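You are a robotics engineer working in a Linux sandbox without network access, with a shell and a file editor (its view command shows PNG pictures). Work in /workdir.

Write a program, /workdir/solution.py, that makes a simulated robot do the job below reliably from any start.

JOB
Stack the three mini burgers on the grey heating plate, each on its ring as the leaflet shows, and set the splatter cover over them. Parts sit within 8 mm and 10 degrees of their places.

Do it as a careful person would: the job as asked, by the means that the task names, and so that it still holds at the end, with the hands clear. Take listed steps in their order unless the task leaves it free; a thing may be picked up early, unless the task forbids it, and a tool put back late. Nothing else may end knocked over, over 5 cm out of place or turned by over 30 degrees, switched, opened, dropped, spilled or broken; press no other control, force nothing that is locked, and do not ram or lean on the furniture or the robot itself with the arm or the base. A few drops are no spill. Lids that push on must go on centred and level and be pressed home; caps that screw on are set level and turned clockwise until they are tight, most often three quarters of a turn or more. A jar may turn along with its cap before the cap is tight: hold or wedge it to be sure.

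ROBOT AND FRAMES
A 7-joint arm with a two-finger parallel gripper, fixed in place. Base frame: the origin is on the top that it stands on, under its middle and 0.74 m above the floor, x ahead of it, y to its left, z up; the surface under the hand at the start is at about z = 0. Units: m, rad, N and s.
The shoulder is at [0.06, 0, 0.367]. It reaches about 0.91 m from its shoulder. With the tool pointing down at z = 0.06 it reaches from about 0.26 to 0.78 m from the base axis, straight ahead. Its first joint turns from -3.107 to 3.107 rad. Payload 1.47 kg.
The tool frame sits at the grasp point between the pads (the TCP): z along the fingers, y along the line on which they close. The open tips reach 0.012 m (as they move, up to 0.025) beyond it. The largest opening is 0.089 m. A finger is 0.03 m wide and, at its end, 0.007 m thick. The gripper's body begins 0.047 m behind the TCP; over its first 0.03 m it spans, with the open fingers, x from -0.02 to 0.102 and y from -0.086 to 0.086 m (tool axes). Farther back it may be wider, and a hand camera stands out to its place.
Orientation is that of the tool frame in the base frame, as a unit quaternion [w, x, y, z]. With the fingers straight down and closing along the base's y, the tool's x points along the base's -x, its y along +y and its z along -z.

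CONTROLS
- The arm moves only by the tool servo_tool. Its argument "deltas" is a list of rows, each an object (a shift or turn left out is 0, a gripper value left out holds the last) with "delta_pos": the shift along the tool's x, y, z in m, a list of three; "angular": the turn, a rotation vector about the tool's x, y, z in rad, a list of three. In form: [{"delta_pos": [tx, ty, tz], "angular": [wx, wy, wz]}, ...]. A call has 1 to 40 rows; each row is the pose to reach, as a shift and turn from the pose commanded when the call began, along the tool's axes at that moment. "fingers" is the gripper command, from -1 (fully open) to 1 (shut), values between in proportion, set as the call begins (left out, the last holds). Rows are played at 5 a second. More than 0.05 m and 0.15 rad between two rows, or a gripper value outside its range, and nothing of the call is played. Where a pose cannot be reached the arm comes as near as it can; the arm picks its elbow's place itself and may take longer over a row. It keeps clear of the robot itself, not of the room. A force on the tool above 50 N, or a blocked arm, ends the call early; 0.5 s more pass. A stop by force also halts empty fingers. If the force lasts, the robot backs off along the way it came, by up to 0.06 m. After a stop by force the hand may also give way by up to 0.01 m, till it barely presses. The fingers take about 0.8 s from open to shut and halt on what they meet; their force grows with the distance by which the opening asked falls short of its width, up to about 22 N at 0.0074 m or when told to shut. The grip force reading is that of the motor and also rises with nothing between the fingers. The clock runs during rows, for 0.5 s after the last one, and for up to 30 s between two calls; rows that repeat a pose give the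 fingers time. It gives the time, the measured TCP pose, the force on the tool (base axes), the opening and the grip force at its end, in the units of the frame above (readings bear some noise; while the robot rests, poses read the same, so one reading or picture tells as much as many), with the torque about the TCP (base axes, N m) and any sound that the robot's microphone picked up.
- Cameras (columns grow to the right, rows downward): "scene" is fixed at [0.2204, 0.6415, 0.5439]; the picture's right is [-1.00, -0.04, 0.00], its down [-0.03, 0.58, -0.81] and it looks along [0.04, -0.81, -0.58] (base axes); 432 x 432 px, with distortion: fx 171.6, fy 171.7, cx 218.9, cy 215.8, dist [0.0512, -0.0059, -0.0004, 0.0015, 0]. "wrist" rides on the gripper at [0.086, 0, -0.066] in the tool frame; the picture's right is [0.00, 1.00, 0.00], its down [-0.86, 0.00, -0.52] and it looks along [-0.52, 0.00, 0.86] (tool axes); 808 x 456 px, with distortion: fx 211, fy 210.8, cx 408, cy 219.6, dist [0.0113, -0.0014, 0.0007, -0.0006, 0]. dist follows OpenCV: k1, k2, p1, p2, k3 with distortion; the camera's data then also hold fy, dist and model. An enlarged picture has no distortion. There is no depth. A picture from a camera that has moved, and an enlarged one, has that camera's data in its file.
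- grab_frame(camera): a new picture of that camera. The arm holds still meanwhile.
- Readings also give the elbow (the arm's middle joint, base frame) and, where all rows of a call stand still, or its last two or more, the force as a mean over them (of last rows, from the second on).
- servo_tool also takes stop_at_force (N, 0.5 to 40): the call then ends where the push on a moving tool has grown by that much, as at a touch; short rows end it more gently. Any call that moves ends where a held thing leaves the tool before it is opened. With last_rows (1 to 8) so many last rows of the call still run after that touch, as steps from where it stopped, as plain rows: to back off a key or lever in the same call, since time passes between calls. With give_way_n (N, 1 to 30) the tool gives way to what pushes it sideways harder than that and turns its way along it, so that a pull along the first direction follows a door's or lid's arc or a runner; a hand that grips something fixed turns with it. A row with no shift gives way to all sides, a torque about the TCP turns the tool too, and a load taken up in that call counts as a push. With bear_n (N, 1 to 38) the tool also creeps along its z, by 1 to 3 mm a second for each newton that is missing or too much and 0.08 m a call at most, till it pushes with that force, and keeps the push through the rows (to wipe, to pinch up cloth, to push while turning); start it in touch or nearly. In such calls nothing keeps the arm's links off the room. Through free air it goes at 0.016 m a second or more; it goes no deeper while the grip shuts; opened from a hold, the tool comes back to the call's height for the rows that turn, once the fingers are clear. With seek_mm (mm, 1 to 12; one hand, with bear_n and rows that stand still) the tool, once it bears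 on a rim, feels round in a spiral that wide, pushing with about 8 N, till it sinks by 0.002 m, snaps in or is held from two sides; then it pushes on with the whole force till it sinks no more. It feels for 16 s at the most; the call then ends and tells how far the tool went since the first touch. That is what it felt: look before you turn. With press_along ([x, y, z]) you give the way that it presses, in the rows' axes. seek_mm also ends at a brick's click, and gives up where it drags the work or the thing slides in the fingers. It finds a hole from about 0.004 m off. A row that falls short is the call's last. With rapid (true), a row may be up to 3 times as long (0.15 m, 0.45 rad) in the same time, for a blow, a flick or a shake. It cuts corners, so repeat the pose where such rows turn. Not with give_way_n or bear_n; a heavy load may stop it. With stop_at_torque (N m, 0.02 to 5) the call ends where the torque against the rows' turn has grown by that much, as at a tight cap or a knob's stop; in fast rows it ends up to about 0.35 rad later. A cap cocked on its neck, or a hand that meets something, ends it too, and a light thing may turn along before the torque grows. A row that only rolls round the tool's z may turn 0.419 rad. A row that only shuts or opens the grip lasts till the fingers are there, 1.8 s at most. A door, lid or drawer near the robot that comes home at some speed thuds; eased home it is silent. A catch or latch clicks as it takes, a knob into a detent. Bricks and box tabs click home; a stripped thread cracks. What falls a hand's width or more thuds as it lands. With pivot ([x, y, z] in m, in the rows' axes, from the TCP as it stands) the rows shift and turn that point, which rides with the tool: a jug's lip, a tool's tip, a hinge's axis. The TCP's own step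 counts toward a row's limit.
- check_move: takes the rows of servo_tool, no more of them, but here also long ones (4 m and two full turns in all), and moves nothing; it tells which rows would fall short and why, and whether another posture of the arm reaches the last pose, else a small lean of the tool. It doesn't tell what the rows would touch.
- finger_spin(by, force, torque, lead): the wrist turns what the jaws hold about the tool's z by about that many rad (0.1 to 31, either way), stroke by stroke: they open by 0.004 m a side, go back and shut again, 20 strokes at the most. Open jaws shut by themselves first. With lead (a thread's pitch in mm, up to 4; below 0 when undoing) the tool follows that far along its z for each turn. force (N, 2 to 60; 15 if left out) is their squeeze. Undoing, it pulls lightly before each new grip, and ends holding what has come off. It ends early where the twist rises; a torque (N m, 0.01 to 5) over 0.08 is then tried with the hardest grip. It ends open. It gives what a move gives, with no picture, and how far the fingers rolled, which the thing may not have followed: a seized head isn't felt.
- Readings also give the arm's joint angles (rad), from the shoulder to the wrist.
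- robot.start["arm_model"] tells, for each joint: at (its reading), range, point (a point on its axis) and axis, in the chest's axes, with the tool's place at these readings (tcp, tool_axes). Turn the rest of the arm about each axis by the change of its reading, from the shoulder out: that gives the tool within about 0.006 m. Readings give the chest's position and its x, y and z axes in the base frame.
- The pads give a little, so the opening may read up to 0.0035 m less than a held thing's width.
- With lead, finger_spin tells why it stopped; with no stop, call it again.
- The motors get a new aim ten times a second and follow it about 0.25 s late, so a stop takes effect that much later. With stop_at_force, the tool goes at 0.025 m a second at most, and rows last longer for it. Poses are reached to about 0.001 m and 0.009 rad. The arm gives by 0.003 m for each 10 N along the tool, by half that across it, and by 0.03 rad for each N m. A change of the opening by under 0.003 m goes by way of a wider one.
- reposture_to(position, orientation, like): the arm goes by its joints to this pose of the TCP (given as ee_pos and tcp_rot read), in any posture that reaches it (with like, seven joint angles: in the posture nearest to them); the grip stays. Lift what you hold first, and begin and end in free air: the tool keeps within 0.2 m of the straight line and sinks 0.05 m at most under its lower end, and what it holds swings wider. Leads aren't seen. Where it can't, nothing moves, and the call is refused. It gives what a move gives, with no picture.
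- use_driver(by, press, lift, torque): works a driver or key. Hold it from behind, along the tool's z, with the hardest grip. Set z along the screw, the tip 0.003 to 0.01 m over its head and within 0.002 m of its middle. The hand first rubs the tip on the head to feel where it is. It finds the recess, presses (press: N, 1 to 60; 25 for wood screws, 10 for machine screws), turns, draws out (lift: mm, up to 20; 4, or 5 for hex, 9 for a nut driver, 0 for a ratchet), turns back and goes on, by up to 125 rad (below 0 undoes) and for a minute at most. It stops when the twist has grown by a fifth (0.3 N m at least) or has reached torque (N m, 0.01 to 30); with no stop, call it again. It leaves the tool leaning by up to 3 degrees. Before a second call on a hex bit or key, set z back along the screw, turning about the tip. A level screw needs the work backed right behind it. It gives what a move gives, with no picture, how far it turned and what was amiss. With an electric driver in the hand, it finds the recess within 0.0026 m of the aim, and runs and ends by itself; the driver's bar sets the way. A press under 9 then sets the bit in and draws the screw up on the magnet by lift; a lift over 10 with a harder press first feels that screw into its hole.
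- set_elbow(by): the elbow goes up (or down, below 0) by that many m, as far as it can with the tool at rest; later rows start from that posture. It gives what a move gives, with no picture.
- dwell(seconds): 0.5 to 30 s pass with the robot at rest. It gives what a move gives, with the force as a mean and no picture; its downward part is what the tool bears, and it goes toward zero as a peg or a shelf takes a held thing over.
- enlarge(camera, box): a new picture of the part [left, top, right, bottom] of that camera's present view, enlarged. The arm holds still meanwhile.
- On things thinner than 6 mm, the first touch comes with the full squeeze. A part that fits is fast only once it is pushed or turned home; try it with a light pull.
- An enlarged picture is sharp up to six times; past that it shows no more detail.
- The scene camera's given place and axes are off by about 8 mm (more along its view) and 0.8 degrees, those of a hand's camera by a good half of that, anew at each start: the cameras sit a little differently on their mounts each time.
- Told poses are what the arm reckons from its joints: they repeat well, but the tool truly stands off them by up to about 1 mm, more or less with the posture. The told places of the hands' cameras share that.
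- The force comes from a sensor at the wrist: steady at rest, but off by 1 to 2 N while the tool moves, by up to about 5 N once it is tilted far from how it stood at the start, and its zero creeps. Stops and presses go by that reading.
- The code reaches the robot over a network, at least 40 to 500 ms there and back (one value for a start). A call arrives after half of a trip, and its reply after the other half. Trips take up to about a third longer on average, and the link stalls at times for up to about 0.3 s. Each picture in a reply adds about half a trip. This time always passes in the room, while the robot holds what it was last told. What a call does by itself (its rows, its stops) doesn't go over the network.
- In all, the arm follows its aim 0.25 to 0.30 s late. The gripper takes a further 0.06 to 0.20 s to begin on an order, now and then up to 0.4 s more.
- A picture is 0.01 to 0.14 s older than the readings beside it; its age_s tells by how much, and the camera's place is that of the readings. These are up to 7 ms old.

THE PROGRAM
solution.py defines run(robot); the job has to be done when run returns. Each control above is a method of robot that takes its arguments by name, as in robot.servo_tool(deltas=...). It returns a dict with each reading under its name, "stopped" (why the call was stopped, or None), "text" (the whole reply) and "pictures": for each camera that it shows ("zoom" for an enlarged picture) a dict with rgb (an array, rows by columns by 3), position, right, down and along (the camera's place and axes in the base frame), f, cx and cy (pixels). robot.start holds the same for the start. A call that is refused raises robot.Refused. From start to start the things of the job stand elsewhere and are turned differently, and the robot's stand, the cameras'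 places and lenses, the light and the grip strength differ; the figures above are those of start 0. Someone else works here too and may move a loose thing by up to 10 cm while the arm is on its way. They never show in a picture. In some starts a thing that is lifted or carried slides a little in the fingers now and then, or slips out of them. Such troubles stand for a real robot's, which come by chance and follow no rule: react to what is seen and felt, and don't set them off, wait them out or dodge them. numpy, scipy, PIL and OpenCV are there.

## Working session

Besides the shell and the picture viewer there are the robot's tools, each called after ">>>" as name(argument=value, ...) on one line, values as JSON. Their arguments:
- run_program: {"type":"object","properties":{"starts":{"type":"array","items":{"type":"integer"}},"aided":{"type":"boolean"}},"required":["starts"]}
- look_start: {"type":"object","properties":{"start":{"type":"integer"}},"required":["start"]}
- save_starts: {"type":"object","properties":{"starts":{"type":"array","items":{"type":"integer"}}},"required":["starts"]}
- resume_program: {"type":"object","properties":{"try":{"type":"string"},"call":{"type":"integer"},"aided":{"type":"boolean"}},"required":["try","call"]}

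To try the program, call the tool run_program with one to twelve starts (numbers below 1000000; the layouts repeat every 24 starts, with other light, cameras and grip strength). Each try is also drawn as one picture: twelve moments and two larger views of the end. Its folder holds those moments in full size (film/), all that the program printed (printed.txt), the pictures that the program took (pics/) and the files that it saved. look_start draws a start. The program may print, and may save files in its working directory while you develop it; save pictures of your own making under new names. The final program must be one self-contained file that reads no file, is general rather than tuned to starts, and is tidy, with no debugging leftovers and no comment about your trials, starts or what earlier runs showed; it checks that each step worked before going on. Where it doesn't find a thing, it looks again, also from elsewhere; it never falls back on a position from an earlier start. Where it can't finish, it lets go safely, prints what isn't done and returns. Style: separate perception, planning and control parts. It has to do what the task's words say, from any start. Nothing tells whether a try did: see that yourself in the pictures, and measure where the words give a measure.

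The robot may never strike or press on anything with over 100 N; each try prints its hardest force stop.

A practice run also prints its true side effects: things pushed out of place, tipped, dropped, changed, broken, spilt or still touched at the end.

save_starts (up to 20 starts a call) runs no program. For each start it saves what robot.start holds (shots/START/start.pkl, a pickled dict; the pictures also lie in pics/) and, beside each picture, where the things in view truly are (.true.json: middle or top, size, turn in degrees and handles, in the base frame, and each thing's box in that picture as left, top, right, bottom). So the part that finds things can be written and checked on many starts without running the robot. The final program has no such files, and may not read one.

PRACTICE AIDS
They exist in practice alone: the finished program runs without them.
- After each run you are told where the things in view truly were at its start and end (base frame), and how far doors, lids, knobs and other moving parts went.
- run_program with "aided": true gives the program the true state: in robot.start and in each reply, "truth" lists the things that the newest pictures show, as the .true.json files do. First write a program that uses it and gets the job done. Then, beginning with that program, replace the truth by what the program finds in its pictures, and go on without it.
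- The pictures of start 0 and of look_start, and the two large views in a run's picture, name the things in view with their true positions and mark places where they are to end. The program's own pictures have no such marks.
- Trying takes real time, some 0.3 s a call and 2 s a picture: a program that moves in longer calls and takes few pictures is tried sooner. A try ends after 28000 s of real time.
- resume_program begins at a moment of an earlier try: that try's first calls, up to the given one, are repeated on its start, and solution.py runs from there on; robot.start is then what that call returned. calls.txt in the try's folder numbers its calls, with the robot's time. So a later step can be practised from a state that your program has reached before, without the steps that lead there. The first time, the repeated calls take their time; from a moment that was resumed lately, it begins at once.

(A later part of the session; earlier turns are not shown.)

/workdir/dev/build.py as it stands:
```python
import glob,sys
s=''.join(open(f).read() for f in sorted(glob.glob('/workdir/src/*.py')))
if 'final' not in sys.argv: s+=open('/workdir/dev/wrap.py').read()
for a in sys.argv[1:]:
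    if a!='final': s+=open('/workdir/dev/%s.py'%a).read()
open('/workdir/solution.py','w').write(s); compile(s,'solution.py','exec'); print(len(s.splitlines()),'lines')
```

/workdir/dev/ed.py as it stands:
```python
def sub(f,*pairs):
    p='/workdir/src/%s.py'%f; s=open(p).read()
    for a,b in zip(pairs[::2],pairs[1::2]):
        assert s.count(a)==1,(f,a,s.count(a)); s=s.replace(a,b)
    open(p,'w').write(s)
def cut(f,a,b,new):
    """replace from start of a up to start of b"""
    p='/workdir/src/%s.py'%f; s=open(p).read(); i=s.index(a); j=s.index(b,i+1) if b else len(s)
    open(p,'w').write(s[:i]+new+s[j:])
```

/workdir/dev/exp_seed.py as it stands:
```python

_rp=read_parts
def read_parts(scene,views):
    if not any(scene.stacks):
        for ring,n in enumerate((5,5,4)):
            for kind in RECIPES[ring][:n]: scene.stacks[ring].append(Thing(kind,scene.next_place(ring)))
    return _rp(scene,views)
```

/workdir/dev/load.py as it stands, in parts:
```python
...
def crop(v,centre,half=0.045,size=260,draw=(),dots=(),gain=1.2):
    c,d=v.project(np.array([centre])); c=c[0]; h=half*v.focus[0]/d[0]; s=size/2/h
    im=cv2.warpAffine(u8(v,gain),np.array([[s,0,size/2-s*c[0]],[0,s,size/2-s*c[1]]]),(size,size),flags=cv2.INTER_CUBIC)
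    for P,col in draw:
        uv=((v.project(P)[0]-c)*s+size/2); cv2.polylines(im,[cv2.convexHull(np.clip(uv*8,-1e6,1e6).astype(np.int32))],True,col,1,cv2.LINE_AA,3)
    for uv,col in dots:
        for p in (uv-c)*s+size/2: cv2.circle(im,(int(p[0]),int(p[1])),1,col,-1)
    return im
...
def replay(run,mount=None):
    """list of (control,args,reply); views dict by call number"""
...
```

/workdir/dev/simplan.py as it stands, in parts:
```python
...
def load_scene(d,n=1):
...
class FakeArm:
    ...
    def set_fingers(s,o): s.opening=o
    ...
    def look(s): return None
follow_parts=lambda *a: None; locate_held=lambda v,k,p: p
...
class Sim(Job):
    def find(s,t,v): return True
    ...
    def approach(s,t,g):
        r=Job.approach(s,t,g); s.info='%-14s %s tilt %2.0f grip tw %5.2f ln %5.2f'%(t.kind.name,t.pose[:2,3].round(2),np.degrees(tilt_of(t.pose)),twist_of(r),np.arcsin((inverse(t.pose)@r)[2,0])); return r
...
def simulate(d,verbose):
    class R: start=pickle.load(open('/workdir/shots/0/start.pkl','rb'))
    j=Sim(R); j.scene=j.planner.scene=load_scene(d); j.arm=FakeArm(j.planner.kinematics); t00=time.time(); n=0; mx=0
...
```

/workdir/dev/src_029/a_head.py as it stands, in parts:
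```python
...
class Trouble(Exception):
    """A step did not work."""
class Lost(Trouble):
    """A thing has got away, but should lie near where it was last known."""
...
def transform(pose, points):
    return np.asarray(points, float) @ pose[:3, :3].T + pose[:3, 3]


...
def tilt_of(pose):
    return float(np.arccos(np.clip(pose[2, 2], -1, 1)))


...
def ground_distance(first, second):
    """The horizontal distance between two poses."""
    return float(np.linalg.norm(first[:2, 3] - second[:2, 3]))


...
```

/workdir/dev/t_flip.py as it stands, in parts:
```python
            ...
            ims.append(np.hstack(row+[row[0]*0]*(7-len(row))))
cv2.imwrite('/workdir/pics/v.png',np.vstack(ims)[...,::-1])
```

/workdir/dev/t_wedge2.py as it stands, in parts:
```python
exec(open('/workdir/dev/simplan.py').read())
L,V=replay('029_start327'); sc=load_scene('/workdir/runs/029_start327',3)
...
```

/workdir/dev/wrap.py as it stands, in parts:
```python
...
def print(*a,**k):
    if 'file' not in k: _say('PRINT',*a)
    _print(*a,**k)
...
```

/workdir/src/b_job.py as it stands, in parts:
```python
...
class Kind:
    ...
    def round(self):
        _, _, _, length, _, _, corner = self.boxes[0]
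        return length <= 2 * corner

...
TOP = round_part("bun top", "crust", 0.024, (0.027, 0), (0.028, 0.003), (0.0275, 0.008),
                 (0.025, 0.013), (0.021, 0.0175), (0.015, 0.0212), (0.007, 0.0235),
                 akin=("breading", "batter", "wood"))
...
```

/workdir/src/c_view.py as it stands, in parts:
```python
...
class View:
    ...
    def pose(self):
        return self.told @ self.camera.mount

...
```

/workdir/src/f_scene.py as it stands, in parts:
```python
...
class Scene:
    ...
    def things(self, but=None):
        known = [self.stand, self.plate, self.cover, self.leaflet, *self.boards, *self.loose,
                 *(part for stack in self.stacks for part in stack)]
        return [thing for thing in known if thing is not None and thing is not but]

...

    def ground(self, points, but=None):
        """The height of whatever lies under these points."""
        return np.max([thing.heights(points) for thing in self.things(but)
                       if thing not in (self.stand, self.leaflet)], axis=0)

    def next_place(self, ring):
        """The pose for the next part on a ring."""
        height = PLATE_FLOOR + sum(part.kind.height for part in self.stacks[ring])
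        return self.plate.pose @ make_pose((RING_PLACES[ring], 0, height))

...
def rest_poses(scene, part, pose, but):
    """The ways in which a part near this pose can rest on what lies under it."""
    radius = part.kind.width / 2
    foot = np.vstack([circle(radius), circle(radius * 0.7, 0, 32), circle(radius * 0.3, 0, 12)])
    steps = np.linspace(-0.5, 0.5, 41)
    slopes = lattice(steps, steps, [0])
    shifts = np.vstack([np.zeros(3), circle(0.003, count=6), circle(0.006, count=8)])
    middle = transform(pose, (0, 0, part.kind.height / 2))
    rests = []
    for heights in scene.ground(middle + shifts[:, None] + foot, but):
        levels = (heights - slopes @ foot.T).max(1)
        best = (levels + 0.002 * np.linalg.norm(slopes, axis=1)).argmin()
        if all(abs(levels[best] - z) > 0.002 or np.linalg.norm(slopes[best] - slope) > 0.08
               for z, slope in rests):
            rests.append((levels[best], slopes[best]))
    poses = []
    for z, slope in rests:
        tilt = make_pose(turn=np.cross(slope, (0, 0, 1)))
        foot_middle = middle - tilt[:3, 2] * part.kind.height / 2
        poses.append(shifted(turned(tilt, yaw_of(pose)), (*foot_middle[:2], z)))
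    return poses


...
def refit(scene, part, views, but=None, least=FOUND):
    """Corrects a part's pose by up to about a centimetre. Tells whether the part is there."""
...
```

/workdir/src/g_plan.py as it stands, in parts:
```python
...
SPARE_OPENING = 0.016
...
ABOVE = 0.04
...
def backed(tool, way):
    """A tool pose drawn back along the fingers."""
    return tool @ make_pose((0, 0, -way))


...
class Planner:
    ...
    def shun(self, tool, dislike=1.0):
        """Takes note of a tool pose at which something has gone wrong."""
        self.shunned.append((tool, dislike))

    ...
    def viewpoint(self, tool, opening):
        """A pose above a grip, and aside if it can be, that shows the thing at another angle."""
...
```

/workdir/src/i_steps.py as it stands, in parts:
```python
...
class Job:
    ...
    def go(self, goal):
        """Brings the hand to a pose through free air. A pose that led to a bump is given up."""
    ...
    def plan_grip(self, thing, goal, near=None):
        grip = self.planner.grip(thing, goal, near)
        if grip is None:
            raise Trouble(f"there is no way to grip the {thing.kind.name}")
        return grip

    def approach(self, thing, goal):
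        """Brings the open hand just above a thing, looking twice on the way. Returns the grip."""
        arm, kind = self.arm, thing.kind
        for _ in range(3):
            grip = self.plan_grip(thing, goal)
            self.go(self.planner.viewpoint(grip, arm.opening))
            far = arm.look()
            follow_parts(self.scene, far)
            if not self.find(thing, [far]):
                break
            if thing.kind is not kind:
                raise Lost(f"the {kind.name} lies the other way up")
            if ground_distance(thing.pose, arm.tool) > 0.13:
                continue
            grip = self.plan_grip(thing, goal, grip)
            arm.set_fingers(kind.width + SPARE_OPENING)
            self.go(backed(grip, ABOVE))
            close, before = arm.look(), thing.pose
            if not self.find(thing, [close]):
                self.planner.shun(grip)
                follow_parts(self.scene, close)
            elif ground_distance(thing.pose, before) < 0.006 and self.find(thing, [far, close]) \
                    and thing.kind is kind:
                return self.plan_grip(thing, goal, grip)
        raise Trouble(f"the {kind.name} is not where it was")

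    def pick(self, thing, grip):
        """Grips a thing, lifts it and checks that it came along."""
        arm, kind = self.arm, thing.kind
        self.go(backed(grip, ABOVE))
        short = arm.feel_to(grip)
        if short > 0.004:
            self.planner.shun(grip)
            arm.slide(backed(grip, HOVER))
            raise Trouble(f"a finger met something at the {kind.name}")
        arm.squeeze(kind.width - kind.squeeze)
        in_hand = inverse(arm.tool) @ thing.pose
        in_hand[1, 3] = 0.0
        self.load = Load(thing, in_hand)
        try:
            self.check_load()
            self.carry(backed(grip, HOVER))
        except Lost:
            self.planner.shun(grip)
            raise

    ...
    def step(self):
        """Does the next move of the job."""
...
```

>>> resume_program(try="030_start219", call=47, aided=true)

```text
start 219: the program ran to its end; ended at 957 s after 515 calls; force stops 0; side effects: none; picture: runs/031_start219/film.png
truly, at the start (base frame, m): heating plate middle [0.275, 0.061, 0.007], turned -94.0 degrees; mini bun base middle [0.234, 0.286, 0.018], turned -90.0 degrees; mini patty middle [0.442, -0.446, 0.006], turned 70.0 degrees; cheddar square middle [0.414, -0.358, 0.02], turned -90.0 degrees; tomato slice middle [0.531, -0.373, 0.005], turned 64.0 degrees; mini bun top middle [0.467, 0.299, 0.012], turned -132.0 degrees; mini bun base middle [0.557, 0.425, 0.008], turned -82.0 degrees; mini patty middle [0.061, -0.27, 0.006], turned -156.0 degrees; cheddar square middle [0.414, -0.27, 0.02], turned -90.0 degrees; mini patty middle [0.191, -0.182, 0.014], turned 128.0 degrees; mini bun top middle [0.266, 0.061, 0.018], turned -79.0 degrees; mini bun base middle [0.241, 0.572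, 0.008], turned 127.0 degrees; chicken fillet middle [0.55, -0.166, 0.008], turned -124.0 degrees; onion ring middle [0.316, -0.299, 0.016], turned 39.0 degrees; cheddar square middle [0.414, -0.182, 0.02], turned -90.0 degrees; mini bun top middle [0.362, 0.585, 0.012], turned 21.0 degrees
truly, at the end (base frame, m): heating plate middle [0.275, 0.061, 0.007], turned -94.0 degrees; mini bun base middle [0.28, 0.148, 0.014], turned -108.0 degrees; mini patty middle [0.275, 0.061, 0.044], turned 126.0 degrees; cheddar square middle [0.271, -0.025, 0.051], turned -1.0 degrees; tomato slice middle [0.282, 0.148, 0.042], turned 134.0 degrees; mini bun top middle [0.473, 0.295, 0.012], turned -132.0 degrees; mini bun base middle [0.276, 0.061, 0.014], turned -56.0 degrees; mini patty middle [0.28, 0.147, 0.028], turned -40.0 degrees; cheddar square middle [0.281, 0.148, 0.036], turned -3.0 degrees; mini patty middle [0.276, 0.061, 0.028], turned -145.0 degrees; mini bun top middle [0.281, 0.148, 0.059], turned -60.0 degrees; mini bun base middle [0.271, -0.025, 0.014], turned 22.0 degrees; chicken fillet middle [0.271, -0.025, 0.029], turned -82.0 degrees; onion ring middle [0.27, -0.024, 0.043], turned 81.0 degrees; cheddar square middle [0.272, 0.061, 0.036], turned -7.0 degrees; mini bun top middle [0.433, 0.326, 0.012], turned 178.0 degrees
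Trouble: the bun top is not in the hand.
Trouble: the cheddar square is not in the hand.
Trouble: the bun top lies the other way up.
Trouble: the bun top is not where it was.
Trouble: the bun top is not where it was.
Trouble: the bun top is not where it was.
Trouble: the bun top is not where it was.
Trouble: the bun top is not where it was.
Trouble: the bun top is not where it was.
Not done: burger 2 lacks bun top.
Not done: burger 3 lacks bun top.
Not done: the cover is not in its place.
```

```bash
cd /workdir && grep -n -E "bun top|upturned|TURNED|PRINT|SURVEY|STOP|REFUSED" runs/031_start219/dev.txt | cut -c1-190 | head -70
```

```text
1: 114.0 SURVEY 15 plate at [0.2751 0.0615 0.0065] tilt 0 ERR [ 0.1  0.5 -0.5] true tilt 0 yawerr 0.5 mount [ 0.0002 -0.0004 -0.0041] [0.0068 0.0051 0.0055]
2: 114.0 MOVE bun top [0.266 0.061 0.007] -> [0.148 0.32  0.   ]
3: 126.9 #23 find bun top 1 True at [0.2651 0.0612 0.0182] tilt 0 ERR [-0.9  0.2  0.2] true tilt 0 sup 0.98 sight 1.00
4: 130.1 #26 find bun top 1 True at [0.2659 0.0606 0.0184] tilt 0 ERR [-0.1 -0.4  0.4] true tilt 0 sup 0.77 sight 1.00
5: 130.1 #26 find bun top 2 True at [0.2657 0.0609 0.0186] tilt 0 ERR [-0.3 -0.1  0.6] true tilt 0 sup 0.87 sight 1.00
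8: 140.3 #32 STOP reposture_to the held thing left the tool; the commanded pose is now the measured one None [-0.1, -0.4, -0.2]
10: 146.9 PRINT Trouble: the bun top is not in the hand.
11: 146.9 MOVE bun top [0.249 0.202 0.006] -> [0.148 0.32  0.   ]
12: 150.1 #40 find bun top 1 True at [0.26   0.193  0.0239] tilt 10 ERR [0.  0.  0.9] true tilt 11 sup 1.00 sight 1.00
13: 153.7 #43 find bun top 1 True at [0.2607 0.1927 0.0245] tilt 11 ERR [ 0.7 -0.3  1.5] true tilt 11 sup 1.00 sight 1.00
14: 153.7 #43 find bun top 2 True at [0.2607 0.1927 0.0247] tilt 11 ERR [ 0.7 -0.3  1.7] true tilt 11 sup 1.00 sight 1.00
19: 172.3 #57 find bun top 1 True at [0.148  0.3192 0.0121] tilt 0 ERR [ 0.  -0.8  0.1] true tilt 0 sup 1.00 sight 1.00
117: 441.8 PRINT Trouble: the cheddar square is not in the hand.
157: 535.0 MOVE bun top [0.147 0.32  0.   ] -> [0.2803 0.1473 0.047 ]
158: 537.6 #303 find bun top 1 True at [0.1477 0.3193 0.0121] tilt 0 ERR [-0.3 -0.7  0.1] true tilt 0 sup 1.00 sight 1.00
159: 541.6 #306 find bun top 1 True at [0.1482 0.3189 0.0121] tilt 0 ERR [ 0.2 -1.1  0.1] true tilt 0 sup 1.00 sight 1.00
160: 541.6 #306 find bun top 2 True at [0.1481 0.3192 0.0123] tilt 0 ERR [ 0.1 -0.8  0.3] true tilt 0 sup 1.00 sight 1.00
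162: 548.5 #309 STOP servo_tool stopped in row 1: the held thing left the tool; the commanded pose is now the measured one None [-0.2, -0.9, 0.8]
167: 558.2 #318 find bun top 1 True at [0.2813 0.1476 0.0583] tilt 0 ERR [ 0.3 -0.4 -0.7] true tilt 0 sup 0.56 sight 1.00
168: 558.2 adopted bun top
169: 558.2 MOVE bun top [0.424 0.323 0.005] -> [0.2751 0.0615 0.05  ]
170: 566.2 #320 find upturned bun 1 True at [0.4321 0.3268 0.0123] tilt 9 ERR [-0.9  0.8  0.3] true tilt 173 sup 1.00 sight 1.00
172: 566.2 PRINT Trouble: the bun top lies the other way up.
173: 566.2 MOVE bun top [0.472 0.295 0.   ] -> [0.2751 0.0615 0.05  ]
174: 575.5 #322 find bun top 1 True at [0.4731 0.2949 0.0121] tilt 0 ERR [ 0.1 -0.1  0.1] true tilt 0 sup 0.77 sight 1.00
175: 579.9 #325 find bun top 1 False at [0.4731 0.2949 0.0121] tilt 0 ERR [ 0.1 -0.1  0.1] true tilt 0 sups [0.69, 0.44, 0.38, 0.28]
176: 585.4 #327 find bun top 1 True at [0.473  0.2947 0.012 ] tilt 0 ERR [-0.  -0.3  0. ] true tilt 0 sup 0.78 sight 1.00
177: 590.0 #330 find bun top 1 False at [0.473  0.2947 0.012 ] tilt 0 ERR [-0.  -0.3  0. ] true tilt 0 sups [0.72, 0.48, 0.44]
178: 595.9 #332 find bun top 1 True at [0.4718 0.3011 0.0234] tilt 26 ERR [-1.2  6.1 11.4] true tilt 0 sup 0.64 sight 1.00
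179: 599.7 #335 find bun top 1 True at [0.4722 0.2957 0.0122] tilt 0 ERR [-0.8  0.7  0.2] true tilt 0 sup 0.80 sight 1.00
181: 599.7 PRINT Trouble: the bun top is not where it was.
182: 628.0 SURVEY 2 plate at [0.2746 0.0615 0.0065] tilt 0 ERR [-0.4  0.5 -0.5] true tilt 0 yawerr 0.4 mount [ 0.0002 -0.0004 -0.0041] [0.0068 0.0051 0.0055]
183: 628.0 MOVE bun top [0.473 0.296 0.   ] -> [0.2746 0.0615 0.05  ]
184: 645.6 #358 find bun top 1 True at [0.4713 0.3007 0.0229] tilt 24 ERR [-1.7  5.7 10.9] true tilt 0 sup 0.64 sight 1.00
185: 650.9 #361 find bun top 1 True at [0.4726 0.2957 0.0121] tilt 0 ERR [-0.4  0.7  0.1] true tilt 0 sup 0.83 sight 1.00
186: 656.7 #363 find bun top 1 True at [0.4725 0.2995 0.0222] tilt 24 ERR [-0.5  4.5 10.2] true tilt 0 sup 0.69 sight 1.00
187: 661.4 #366 find bun top 1 True at [0.4728 0.2954 0.0121] tilt 0 ERR [-0.2  0.4  0.1] true tilt 0 sup 0.80 sight 1.00
188: 666.7 #368 find bun top 1 True at [0.4724 0.2998 0.0221] tilt 25 ERR [-0.6  4.8 10.1] true tilt 0 sup 0.70 sight 1.00
189: 671.2 #371 find bun top 1 True at [0.4727 0.2955 0.0122] tilt 0 ERR [-0.3  0.5  0.2] true tilt 0 sup 0.80 sight 1.00
191: 671.2 PRINT Trouble: the bun top is not where it was.
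192: 699.7 SURVEY 2 plate at [0.2746 0.0615 0.0065] tilt 0 ERR [-0.4  0.5 -0.5] true tilt 0 yawerr 0.4 mount [ 0.0002 -0.0004 -0.0041] [0.0068 0.0051 0.0055]
193: 699.7 MOVE bun top [0.473 0.296 0.   ] -> [0.2746 0.0615 0.05  ]
194: 716.9 #394 find bun top 1 True at [0.472  0.2998 0.0226] tilt 25 ERR [-1.   4.8 10.6] true tilt 0 sup 0.66 sight 1.00
195: 721.7 #397 find bun top 1 True at [0.4724 0.2957 0.0122] tilt 0 ERR [-0.6  0.7  0.2] true tilt 0 sup 0.84 sight 1.00
196: 727.8 #399 find bun top 1 True at [0.4717 0.3003 0.0228] tilt 25 ERR [-1.3  5.3 10.8] true tilt 0 sup 0.69 sight 1.00
197: 732.1 #402 find bun top 1 True at [0.4724 0.2956 0.0122] tilt 0 ERR [-0.6  0.6  0.2] true tilt 0 sup 0.83 sight 1.00
198: 737.9 #404 find bun top 1 True at [0.472  0.2995 0.0226] tilt 24 ERR [-1.   4.5 10.6] true tilt 0 sup 0.69 sight 1.00
199: 742.2 #407 find bun top 1 True at [0.4725 0.2955 0.0122] tilt 0 ERR [-0.5  0.5  0.2] true tilt 0 sup 0.83 sight 1.00
201: 742.2 PRINT Trouble: the bun top is not where it was.
202: 772.2 SURVEY 2 plate at [0.2749 0.0616 0.0065] tilt 0 ERR [-0.1  0.6 -0.5] true tilt 0 yawerr 0.4 mount [ 0.0002 -0.0004 -0.0041] [0.0068 0.0051 0.0055]
203: 772.2 MOVE bun top [0.473 0.296 0.   ] -> [0.2749 0.0616 0.05  ]
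204: 789.5 #430 find bun top 1 True at [0.4719 0.3002 0.0227] tilt 25 ERR [-1.1  5.2 10.7] true tilt 0 sup 0.67 sight 1.00
205: 794.2 #433 find bun top 1 True at [0.4725 0.2956 0.0121] tilt 0 ERR [-0.5  0.6  0.1] true tilt 0 sup 0.84 sight 1.00
206: 800.2 #435 find bun top 1 True at [0.4718 0.3004 0.0228] tilt 25 ERR [-1.2  5.4 10.8] true tilt 0 sup 0.66 sight 1.00
207: 804.5 #438 find bun top 1 True at [0.4722 0.2955 0.0122] tilt 0 ERR [-0.8  0.5  0.2] true tilt 0 sup 0.83 sight 1.00
208: 810.6 #440 find bun top 1 True at [0.4718 0.2997 0.0226] tilt 25 ERR [-1.2  4.7 10.6] true tilt 0 sup 0.66 sight 1.00
209: 814.8 #443 find bun top 1 True at [0.4723 0.2956 0.0122] tilt 0 ERR [-0.7  0.6  0.2] true tilt 0 sup 0.83 sight 1.00
211: 814.8 PRINT Trouble: the bun top is not where it was.
212: 845.1 SURVEY 2 plate at [0.2746 0.0615 0.0065] tilt 0 ERR [-0.4  0.5 -0.5] true tilt 0 yawerr 0.4 mount [ 0.0002 -0.0004 -0.0041] [0.0068 0.0051 0.0055]
213: 845.1 MOVE bun top [ 0.473  0.296 -0.   ] -> [0.2746 0.0615 0.05  ]
214: 863.5 #466 find bun top 1 True at [0.4721 0.3005 0.0224] tilt 24 ERR [-0.9  5.5 10.4] true tilt 0 sup 0.66 sight 1.00
215: 867.8 #469 find bun top 1 True at [0.4725 0.2954 0.0121] tilt 0 ERR [-0.5  0.4  0.1] true tilt 0 sup 0.84 sight 1.00
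216: 873.0 #471 find bun top 1 True at [0.4723 0.3001 0.0223] tilt 24 ERR [-0.7  5.1 10.3] true tilt 0 sup 0.67 sight 1.00
217: 876.8 #474 find bun top 1 True at [0.4728 0.2953 0.0121] tilt 0 ERR [-0.2  0.3  0.1] true tilt 0 sup 0.83 sight 1.00
218: 881.9 #476 find bun top 1 True at [0.473  0.2953 0.0121] tilt 0 ERR [0.  0.3 0.1] true tilt 0 sup 0.77 sight 1.00
219: 886.6 #479 find bun top 1 True at [0.468  0.2993 0.0227] tilt 24 ERR [-5.   4.3 10.7] true tilt 0 sup 0.50 sight 1.00
221: 886.6 PRINT Trouble: the bun top is not where it was.
222: 913.4 SURVEY 2 plate at [0.2747 0.0616 0.0065] tilt 0 ERR [-0.3  0.6 -0.5] true tilt 0 yawerr 0.4 mount [ 0.0002 -0.0004 -0.0041] [0.0068 0.0051 0.0055]
223: 913.4 MOVE bun top [0.473 0.296 0.   ] -> [0.2747 0.0616 0.05  ]
224: 928.9 #501 find bun top 1 True at [0.4716 0.2991 0.0225] tilt 24 ERR [-1.4  4.1 10.5] true tilt 0 sup 0.67 sight 1.00
```

View /workdir/runs/031_start219/film.png

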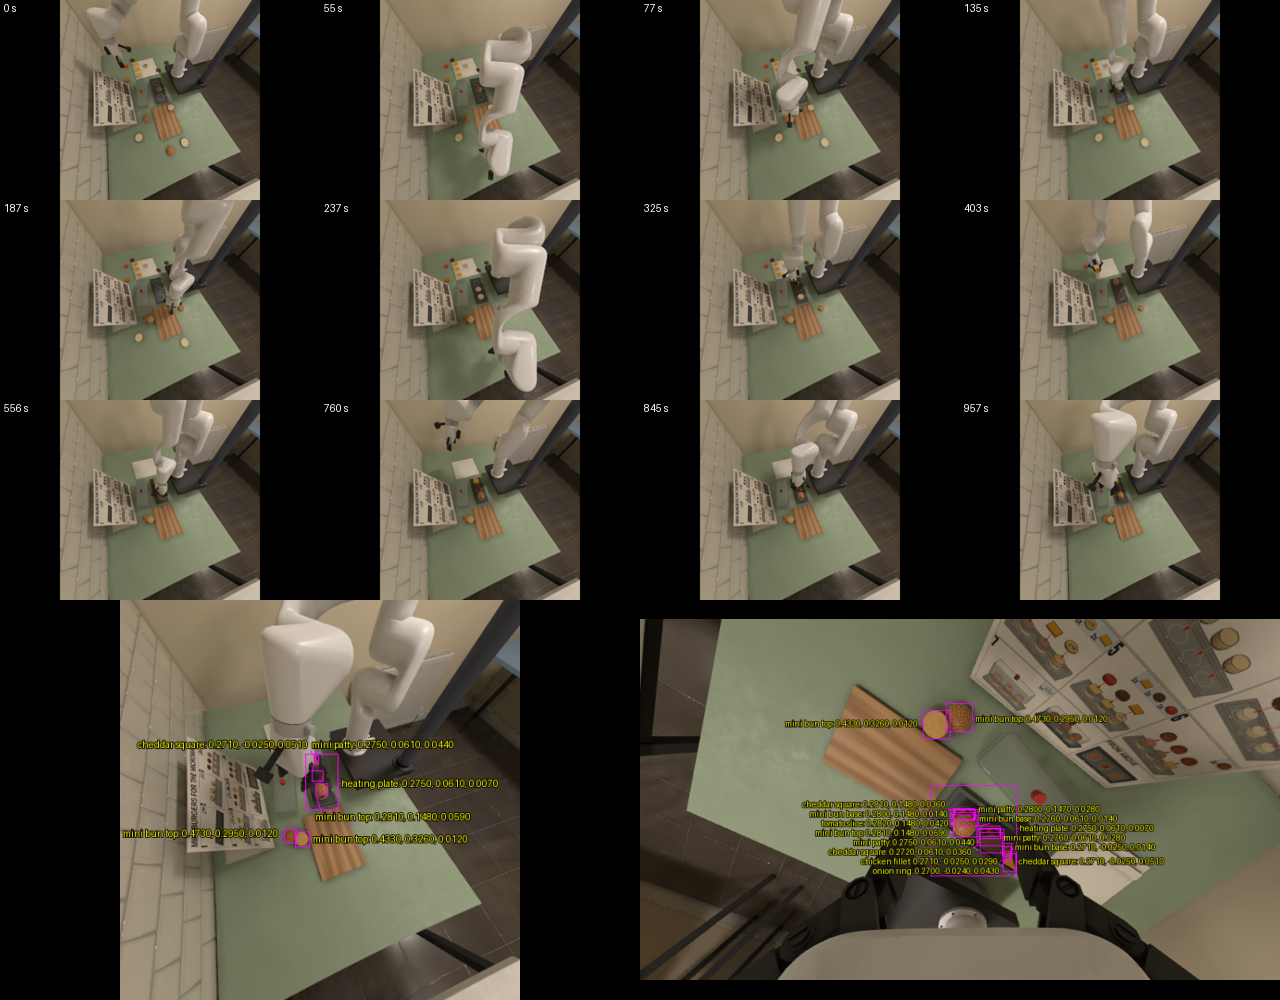

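```bash
cd /workdir && python - <<'E'
exec(open('dev/ed.py').read())
sub('f_scene','''    def ground(self, points, but=None):
        """The height of whatever lies under these points."""
        return np.max([thing.heights(points) for thing in self.things(but)
                       if thing not in (self.stand, self.leaflet)], axis=0)
''','''    def ground(self, points, but=None, firm=False):
        """The height of whatever lies under these points; with firm, loose parts do not count."""
        skipped = [self.stand, self.leaflet] + (self.loose if firm else [])
        return np.max([thing.heights(points) for thing in self.things(but)
                       if thing not in skipped], axis=0)
''','''    rests = []
    for heights in scene.ground(middle + shifts[:, None] + foot, but):
''','''    spots, rests = middle + shifts[:, None] + foot, []
    for heights in np.vstack([scene.ground(spots, but, firm) for firm in (True, False)]):
''')
cut('i_steps','    def approach(self','    def pick(self','''    def approach(self, thing, goal):
        """Brings the open hand just above a thing, looking on the way. Returns the grip."""
        arm, kind = self.arm, thing.kind
        for _ in range(3):
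            grip = self.plan_grip(thing, goal)
            self.go(self.planner.viewpoint(grip, arm.opening))
            view = arm.look()
            follow_parts(self.scene, view)
            if not self.find(thing, [view]):
                break
            if thing.kind is kind and ground_distance(thing.pose, arm.tool) < 0.13:
                grip = self.close_in(thing, goal, grip, view)
                if grip is not None and thing.kind is kind:
                    return grip
            if thing.kind is not kind:
                raise Lost(f"the {kind.name} lies the other way up")
        raise Trouble(f"the {kind.name} is not where it was")

    def close_in(self, thing, goal, grip, view):
        """Looks from just above a thing till two views agree. Returns the grip, or None."""
        arm = self.arm
        arm.set_fingers(thing.kind.width + SPARE_OPENING)
        for _ in range(2):
            grip = self.plan_grip(thing, goal, grip)
            self.go(backed(grip, ABOVE))
            before, earlier, view = thing.pose, view, arm.look()
            if not self.find(thing, [view]):
                self.planner.shun(grip)
                follow_parts(self.scene, view)
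                break
            if ground_distance(thing.pose, before) < 0.006 and self.find(thing, [earlier, view]):
                return self.plan_grip(thing, goal, grip)
        return None

''')
E
cat > /tmp/t1.py <<'E'
exec(open('/workdir/dev/simplan.py').read())
L,V=replay('031_start219'); sc=load_scene('/workdir/runs/031_start219',2)
for r in range(3): sc.stacks[r]=sorted([t for t in sc.loose if ground_distance(t.pose,sc.next_place(r))<0.02],key=lambda t:t.pose[2,3])
sc.loose=[t for t in sc.loose if not any(t in s for s in sc.stacks)]
print([(t.kind.name,t.pose[:3,3]) for t in sc.loose])
top=[t for t in sc.loose if t.kind is TOP][0]; p0=top.pose
ims=[]
for i in (322,325,327,330,332,335,358,361,363,479):
    top.pose=p0; r=refit(sc,top,[V[i]]); print(i,r,top.kind.name,top.pose[:3,3],np.degrees(tilt_of(top.pose)).round())
    ims.append(crop(V[i],(.473,.295,.012),0.07,250,[(transform(top.pose,top.kind.outline),(0,255,255))]))
cv2.imwrite('/workdir/pics/v.png',np.vstack([np.hstack(ims[:5]),np.hstack(ims[5:])])[...,::-1])
class R: start=pickle.load(open('/workdir/shots/0/start.pkl','rb'))
top.pose=p0
j=Sim(R); j.scene=j.planner.scene=sc; j.arm=FakeArm(j.planner.kinematics)
for n in range(8):
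    j.info=''
    try: j.step()
    except Trouble as e: print('TROUBLE',e); break
    print(n,j.info,[(t.kind.name,t.pose[:3,3]) for t in sc.loose])
    if j.covered: break
E
python /tmp/t1.py; tail -3 runs/031_start219/calls.txt
```

```text
[('upturned bun', array([ 0.4341,  0.3261, -0.0013])), ('bun top', array([0.4726, 0.2957, 0.0001]))]
322 True bun top [0.4731 0.2948 0.0001] 0.0
325 True bun top [0.4727 0.2952 0.0001] 0.0
327 True bun top [0.4729 0.2947 0.    ] 0.0
330 True bun top [0.4729 0.2952 0.0001] 0.0
332 True bun top [0.4727 0.2951 0.0001] 0.0
335 True bun top [0.4723 0.2957 0.0002] 0.0
358 True bun top [0.4727 0.2951 0.0001] 0.0
361 True bun top [0.4727 0.2957 0.0002] 0.0
363 True bun top [0.4728 0.2946 0.0001] 0.0
479 True bun top [0.473  0.2951 0.0002] 0.0
0 bun top        [0.47 0.3 ] tilt  3 grip tw  1.73 ln -0.15 | put tw -0.34 q [0.1 0.  0.2 3.  0.2 0.3 0.2] [('upturned bun', array([ 0.4341,  0.3261, -0.0013]))]
1 upturned bun   [0.43 0.33] tilt  6 grip tw -0.72 ln  0.00 | put tw -1.62 q [ 1.9  1.1 -0.   1.7 -1.   1.7  2.9] [('bun top', array([0.1759, 0.3925, 0.    ]))]
2 bun top        [0.18 0.39] tilt  0 grip tw -1.15 ln -0.15 | put tw -0.20 q [-0.2 -0.   0.1  3.   0.1  0.3  0.1] []
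3 splatter cover [0.44 0.07] tilt  0 grip tw -0.40 ln -0.15 | put tw -0.34 q [ 0.3 -0.2 -0.   3.   0.1  0.5  0.2] []
560 953.0 s servo_tool
561 953.1 s grab_frame
562 956.9 s reposture_to
```

View /workdir/pics/v.png

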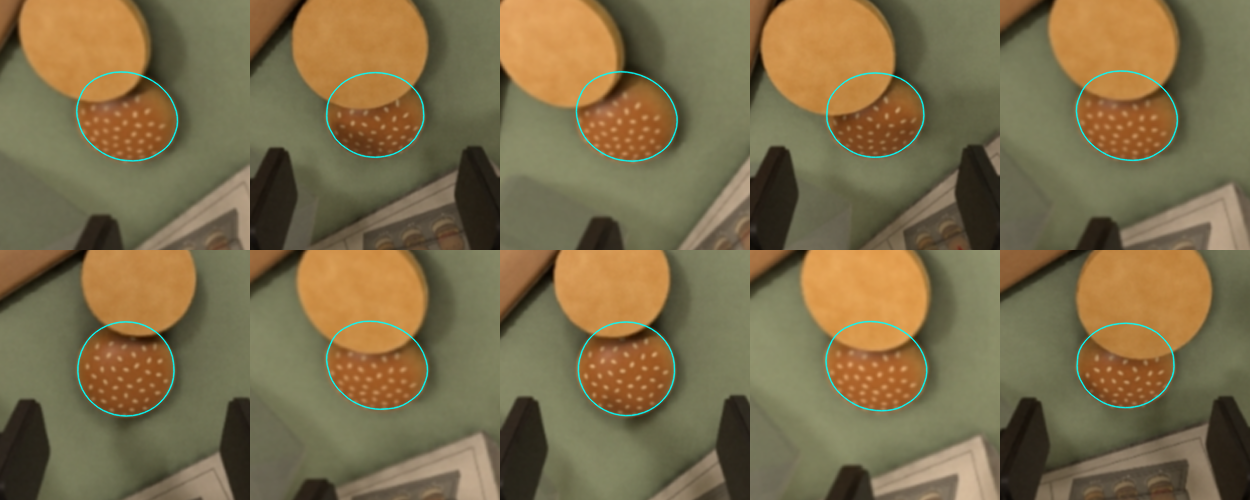

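```bash
cd /workdir && sed -i 's/enumerate((5,5,4))/enumerate((5,4,4))/' dev/exp_seed.py && python dev/build.py exp_resume exp_seed
```

```text
2205 lines
```

>>> resume_program(try="031_start219", call=562, aided=true)

```text
start 219: the program ran to its end; ended at 1566 s after 317 calls; force stops 0; side effects: none; picture: runs/032_start219/film.png
truly, at the start (base frame, m): heating plate middle [0.275, 0.061, 0.007], turned -94.0 degrees; mini bun base middle [0.234, 0.286, 0.018], turned -90.0 degrees; mini patty middle [0.442, -0.446, 0.006], turned 70.0 degrees; cheddar square middle [0.414, -0.358, 0.02], turned -90.0 degrees; tomato slice middle [0.531, -0.373, 0.005], turned 64.0 degrees; mini bun top middle [0.467, 0.299, 0.012], turned -132.0 degrees; mini bun base middle [0.557, 0.425, 0.008], turned -82.0 degrees; mini patty middle [0.061, -0.27, 0.006], turned -156.0 degrees; cheddar square middle [0.414, -0.27, 0.02], turned -90.0 degrees; mini patty middle [0.191, -0.182, 0.014], turned 128.0 degrees; mini bun top middle [0.266, 0.061, 0.018], turned -79.0 degrees; mini bun base middle [0.241, 0.572, 0.008], turned 127.0 degrees; chicken fillet middle [0.55, -0.166, 0.008], turned -124.0 degrees; onion ring middle [0.316, -0.299, 0.016], turned 39.0 degrees; cheddar square middle [0.414, -0.182, 0.02], turned -90.0 degrees; mini bun top middle [0.362, 0.585, 0.012], turned 21.0 degrees
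truly, at the end (base frame, m): heating plate middle [0.278, 0.041, 0.007], turned -93.0 degrees; mini bun base middle [0.284, 0.146, 0.014], turned -107.0 degrees; mini patty middle [0.444, -0.094, 0.006], turned 137.0 degrees; cheddar square middle [0.132, -0.242, 0.002], turned -91.0 degrees; tomato slice middle [0.052, 0.306, 0.005], turned -167.0 degrees; mini bun top middle [0.473, 0.295, 0.012], turned -132.0 degrees; mini bun base middle [0.277, 0.056, 0.014], turned -56.0 degrees; cheddar square middle [0.283, 0.148, 0.036], turned -5.0 degrees; mini patty middle [0.238, -0.144, 0.016], turned 149.0 degrees; mini bun top middle [0.149, 0.319, 0.012], turned -81.0 degrees; mini bun base middle [0.27, -0.028, 0.014], turned 19.0 degrees; chicken fillet middle [0.271, -0.024, 0.03], turned -83.0 degrees; onion ring middle [0.277, -0.07, 0.033], turned 179.0 degrees; cheddar square middle [0.272, 0.057, 0.024], turned -9.0 degrees; mini bun top middle [0.414, 0.14, 0.012], turned -27.0 degrees; splatter cover middle [0.085, 0.561, 0.051], turned 78.0 degrees
Trouble: the upturned bun lies the other way up.
Trouble: no part for the next step can be found or gripped.
Trouble: the plate or a burger is not where it was.
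Trouble: the onion ring is not where it was set down.
Trouble: the onion ring is not where it was.
Trouble: the onion ring is not where it was.
Trouble: the onion ring is not where it was.
Trouble: the onion ring is not where it was.
Trouble: the onion ring is not where it was.
Not done: burger 1 lacks cheddar square, tomato slice, bun top.
Not done: burger 2 lacks cheddar square, patty, bun top.
Not done: burger 3 lacks onion ring, cheddar square, bun top.
Not done: the cover is not in its place.
```

```bash
cd /workdir && cut -c1-200 runs/032_start219/dev.txt | head -70
```

```text
 990.3 SURVEY 7 plate at [0.2772 0.0412 0.0065] tilt 0 ERR [-0.8  0.2 -0.5] true tilt 0 yawerr 0.0 mount [-0.0004  0.0002 -0.0047] [0.008  0.0058 0.0056]
 990.3 MOVE cheddar square [ 0.271 -0.024  0.049] -> [ 0.132 -0.24   0.   ]
1009.0 #23 find cheddar square 1 True at [ 0.2702 -0.0242  0.0509] tilt 0 ERR [-0.8  0.8 -0.1] true tilt 0 yawerr 0.1 sup 0.92 sight 1.00
1012.8 #26 find cheddar square 1 True at [ 0.2708 -0.0243  0.0509] tilt 0 ERR [-0.2  0.7 -0.1] true tilt 0 yawerr 0.4 sup 1.00 sight 1.00
1012.8 #26 find cheddar square 2 True at [ 0.2705 -0.0242  0.0508] tilt 0 ERR [-0.5  0.8 -0.2] true tilt 0 yawerr 0.3 sup 0.93 sight 1.00
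1012.8 grip twist 0.10 lean -0.15 in hand [ 0.5  0.  25.6]
1020.1 squeeze 0.0463 0.0485 5.2
1024.4 #34 held [-0.4  0.2 25.6] w 0.0485 g 5.0 at [ 0.131  -0.2394  0.0526] tilt 1 ERR [-0.   1.6 -0.4] true tilt 0 yawerr 0.8 sup 0.97 sight 0.55
1029.2 let go twist -0.29 [-1.25  0.34  0.01  2.8   0.37  0.16 -0.03] [0.7, -1.3, 0.3]
1030.2 #39 find cheddar square 1 True at [ 0.1318 -0.2404  0.0018] tilt 0 ERR [-0.2  1.6 -0.2] true tilt 0 yawerr 0.8 sup 1.00 sight 1.00
1030.2 MOVE bun top [0.239 0.204 0.01 ] -> [0.148 0.32  0.   ]
1041.0 #43 find bun top 1 True at [0.2398 0.2066 0.0219] tilt 20 ERR [-0.2  0.6  0.9] true tilt 21 sup 0.91 sight 1.00
1045.0 #46 find bun top 1 True at [0.2393 0.2069 0.0225] tilt 21 ERR [-0.7  0.9  1.5] true tilt 21 sup 0.92 sight 1.00
1045.0 #46 find bun top 2 True at [0.2396 0.2077 0.0226] tilt 22 ERR [-0.4  1.7  1.6] true tilt 21 sup 0.95 sight 1.00
1045.0 grip twist 0.69 lean -0.00 in hand [ 0.   0.  24.1]
1052.1 squeeze 0.0520 0.0525 1.0
1055.0 #53 held [-0.  -0.1 24.8] w 0.0525 g 0.5 at [0.1484 0.321  0.0621] tilt 2 ERR [-0.6  1.   2.1] true tilt 1 sup 1.00 sight 0.45
1059.9 let go twist 0.00 [ 1.24  0.43 -0.01  2.7  -0.36 -0.01  0.28] [0.7, -1.4, 0.1]
1061.3 #58 find bun top 1 True at [0.1479 0.3189 0.0121] tilt 0 ERR [-1.1 -0.1  0.1] true tilt 0 sup 1.00 sight 1.00
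1061.3 MOVE tomato slice [0.282 0.149 0.038] -> [0.052 0.304 0.   ]
1067.9 #60 find tomato slice 1 True at [0.2828 0.1491 0.0424] tilt 0 ERR [-0.2  0.1  0.4] true tilt 0 sup 0.55 sight 1.00
1071.5 #63 find tomato slice 1 True at [0.2825 0.149  0.0423] tilt 0 ERR [-0.5  0.   0.3] true tilt 0 sup 0.86 sight 1.00
1071.5 #63 find tomato slice 2 True at [0.2826 0.1491 0.0422] tilt 0 ERR [-0.4  0.1  0.2] true tilt 0 sup 0.71 sight 1.00
1071.5 grip twist -0.07 lean 0.00 in hand [-0.   0.  24.6]
1078.5 squeeze 0.0490 0.0492 1.4
1083.0 #71 held [-0.3 -0.1 25.3] w 0.0492 g 0.7 at [0.0521 0.3035 0.0539] tilt 3 ERR [ 0.1 -1.5 -1.1] true tilt 0 sup 1.00 sight 0.41
1087.8 let go twist -0.03 [ 1.55  0.39  0.02  2.74 -0.06  0.06  0.07] [0.7, -1.3, 0.4]
1089.0 #76 find tomato slice 1 True at [0.0519 0.3046 0.0042] tilt 0 ERR [-0.1 -1.4 -0.8] true tilt 0 sup 0.62 sight 1.00
1089.0 MOVE upturned bun [0.433 0.325 0.001] -> [0.468 0.416 0.   ]
1097.0 #78 find upturned bun 1 True at [0.4325 0.3264 0.0119] tilt 4 ERR [-0.5  0.4 -0.1] true tilt 173 sup 0.94 sight 1.00
1100.3 #81 find upturned bun 1 True at [0.4329 0.3263 0.012 ] tilt 6 ERR [-0.1  0.3  0. ] true tilt 173 sup 0.95 sight 1.00
1100.3 #81 find upturned bun 2 True at [0.4324 0.3265 0.0114] tilt 5 ERR [-0.6  0.5 -0.6] true tilt 173 sup 0.94 sight 1.00
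1100.3 grip twist -0.98 lean 0.00 in hand [ 0.  -0.  29.6]
1107.2 squeeze 0.0520 0.0525 0.7
1112.2 #89 held [-0.3 -0.4 29.8] w 0.0525 g 0.9 at [0.4683 0.4162 0.061 ] tilt 1 ERR [-0.7  0.2 -1. ] true tilt 177 sup 1.00 sight 0.47
1117.1 let go twist 0.00 [ 0.51  0.88  0.31  1.7  -0.43  0.61  0.27] [0.8, -1.2, 0.2]
1118.3 #94 find upturned bun 1 True at [0.468  0.4193 0.0111] tilt 10 ERR [-1.   0.3  0.1] true tilt 169 sup 0.94 sight 1.00
1120.6 #96 find upturned bun 1 True at [0.4675 0.4186 0.0098] tilt 13 ERR [-1.5 -0.4 -1.2] true tilt 169 sup 0.77 sight 1.00
1123.3 #99 find upturned bun 1 True at [0.4679 0.42   0.011 ] tilt 13 ERR [-1.1  1.  -0. ] true tilt 169 sup 0.95 sight 1.00
1123.3 #99 find bun top 2 True at [0.4674 0.4216 0.0231] tilt 14 ERR [-1.6  2.6 12.1] true tilt 169 sup 0.84 sight 1.00
1123.3 #99 approach raised sups []
1123.3 #99 turn_over raised sups []
1123.3 PRINT Trouble: the upturned bun lies the other way up.
1123.3 MOVE splatter cover [0.437 0.075 0.   ] -> [0.084 0.56  0.   ]
1130.6 #101 find splatter cover 1 True at [0.4379 0.0757 0.0524] tilt 0 sup 0.76 sight 1.00
1134.2 #104 find splatter cover 1 True at [0.4377 0.0749 0.0535] tilt 0 ERR [ 0.7 -0.1  2.5] true tilt 0 yawerr 0.2 sup 0.74 sight 0.90
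1134.2 #104 find splatter cover 2 True at [0.4378 0.075  0.0538] tilt 0 ERR [0.8 0.  2.8] true tilt 0 yawerr 0.3 sup 0.77 sight 0.95
1134.2 grip twist -0.40 lean -0.00 in hand [  0.    0.  107.4]
1141.9 squeeze 0.0200 0.0241 10.4
1147.5 #112 held [  0.   -0.8 108.3] w 0.0241 g 10.6 at [0.0831 0.5599 0.1401] tilt 0 sup 0.84 sight 0.88
1153.6 let go twist 1.40 [ 1.5   0.61  0.03  1.86 -0.02  0.66 -1.38] [0.8, -1.3, 0.4]
1154.8 #118 find splatter cover 1 True at [0.0844 0.5608 0.0531] tilt 0 sup 0.98 sight 0.91
1154.8 #118 next_move raised sups []
1154.8 PRINT Trouble: no part for the next step can be found or gripped.
1187.8 SURVEY 9 plate at [0.2773 0.041  0.0065] tilt 0 ERR [-0.7  0.  -0.5] true tilt 0 yawerr 0.0 mount [-0.0004  0.0002 -0.0047] [0.008  0.0058 0.0056]
1200.5 #140 find upturned bun 1 True at [0.4675 0.4187 0.0105] tilt 12 ERR [-1.5 -0.3 -0.5] true tilt 169 sup 0.89 sight 1.00
1203.5 #143 find upturned bun 1 True at [0.4682 0.4196 0.011 ] tilt 13 ERR [-0.8  0.6  0. ] true tilt 169 sup 0.97 sight 1.00
1203.5 #143 find upturned bun 2 True at [0.468  0.419  0.0107] tilt 14 ERR [-1.  -0.  -0.3] true tilt 169 sup 0.94 sight 1.00
1203.5 grip twist 0.77 lean 0.00 in hand [ 0.  -0.  29.6]
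1217.3 squeeze 0.0520 0.0525 0.1
1239.7 let go twist 1.67 [-0.17  1.09  0.05  1.77  0.89  1.64 -2.9 ] [0.8, -0.8, 0.7]
1242.3 #164 TURNED [0.39  0.185 0.   ]
1242.3 MOVE onion ring [ 0.27  -0.024  0.037] -> [ 0.2729 -0.0449  0.037 ]
1254.8 #166 find onion ring 1 True at [ 0.2699 -0.0236  0.0431] tilt 0 ERR [-0.1  0.4  0.1] true tilt 0 sup 1.00 sight 1.00
1259.3 #169 find onion ring 1 True at [ 0.2706 -0.0237  0.0432] tilt 0 ERR [0.6 0.3 0.2] true tilt 0 sup 1.00 sight 1.00
1259.3 #169 find onion ring 2 True at [ 0.2703 -0.0236  0.0432] tilt 0 ERR [0.3 0.4 0.2] true tilt 0 sup 1.00 sight 1.00
1259.3 grip twist -0.15 lean -0.15 in hand [ 0.7  0.  26.6]
1267.8 squeeze 0.0510 0.0536 6.3
1270.5 #176 held [ 0.6 -0.2 26. ] w 0.0536 g 6.2 at [ 0.2727 -0.0449  0.0941] tilt 1 ERR [0.7 0.1 0.1] true tilt 0 sup 1.00 sight 0.50
1270.5 place True chicken fillet [-7.6 18.7] turn 0.000 sup 0.40 sight 0.70
```

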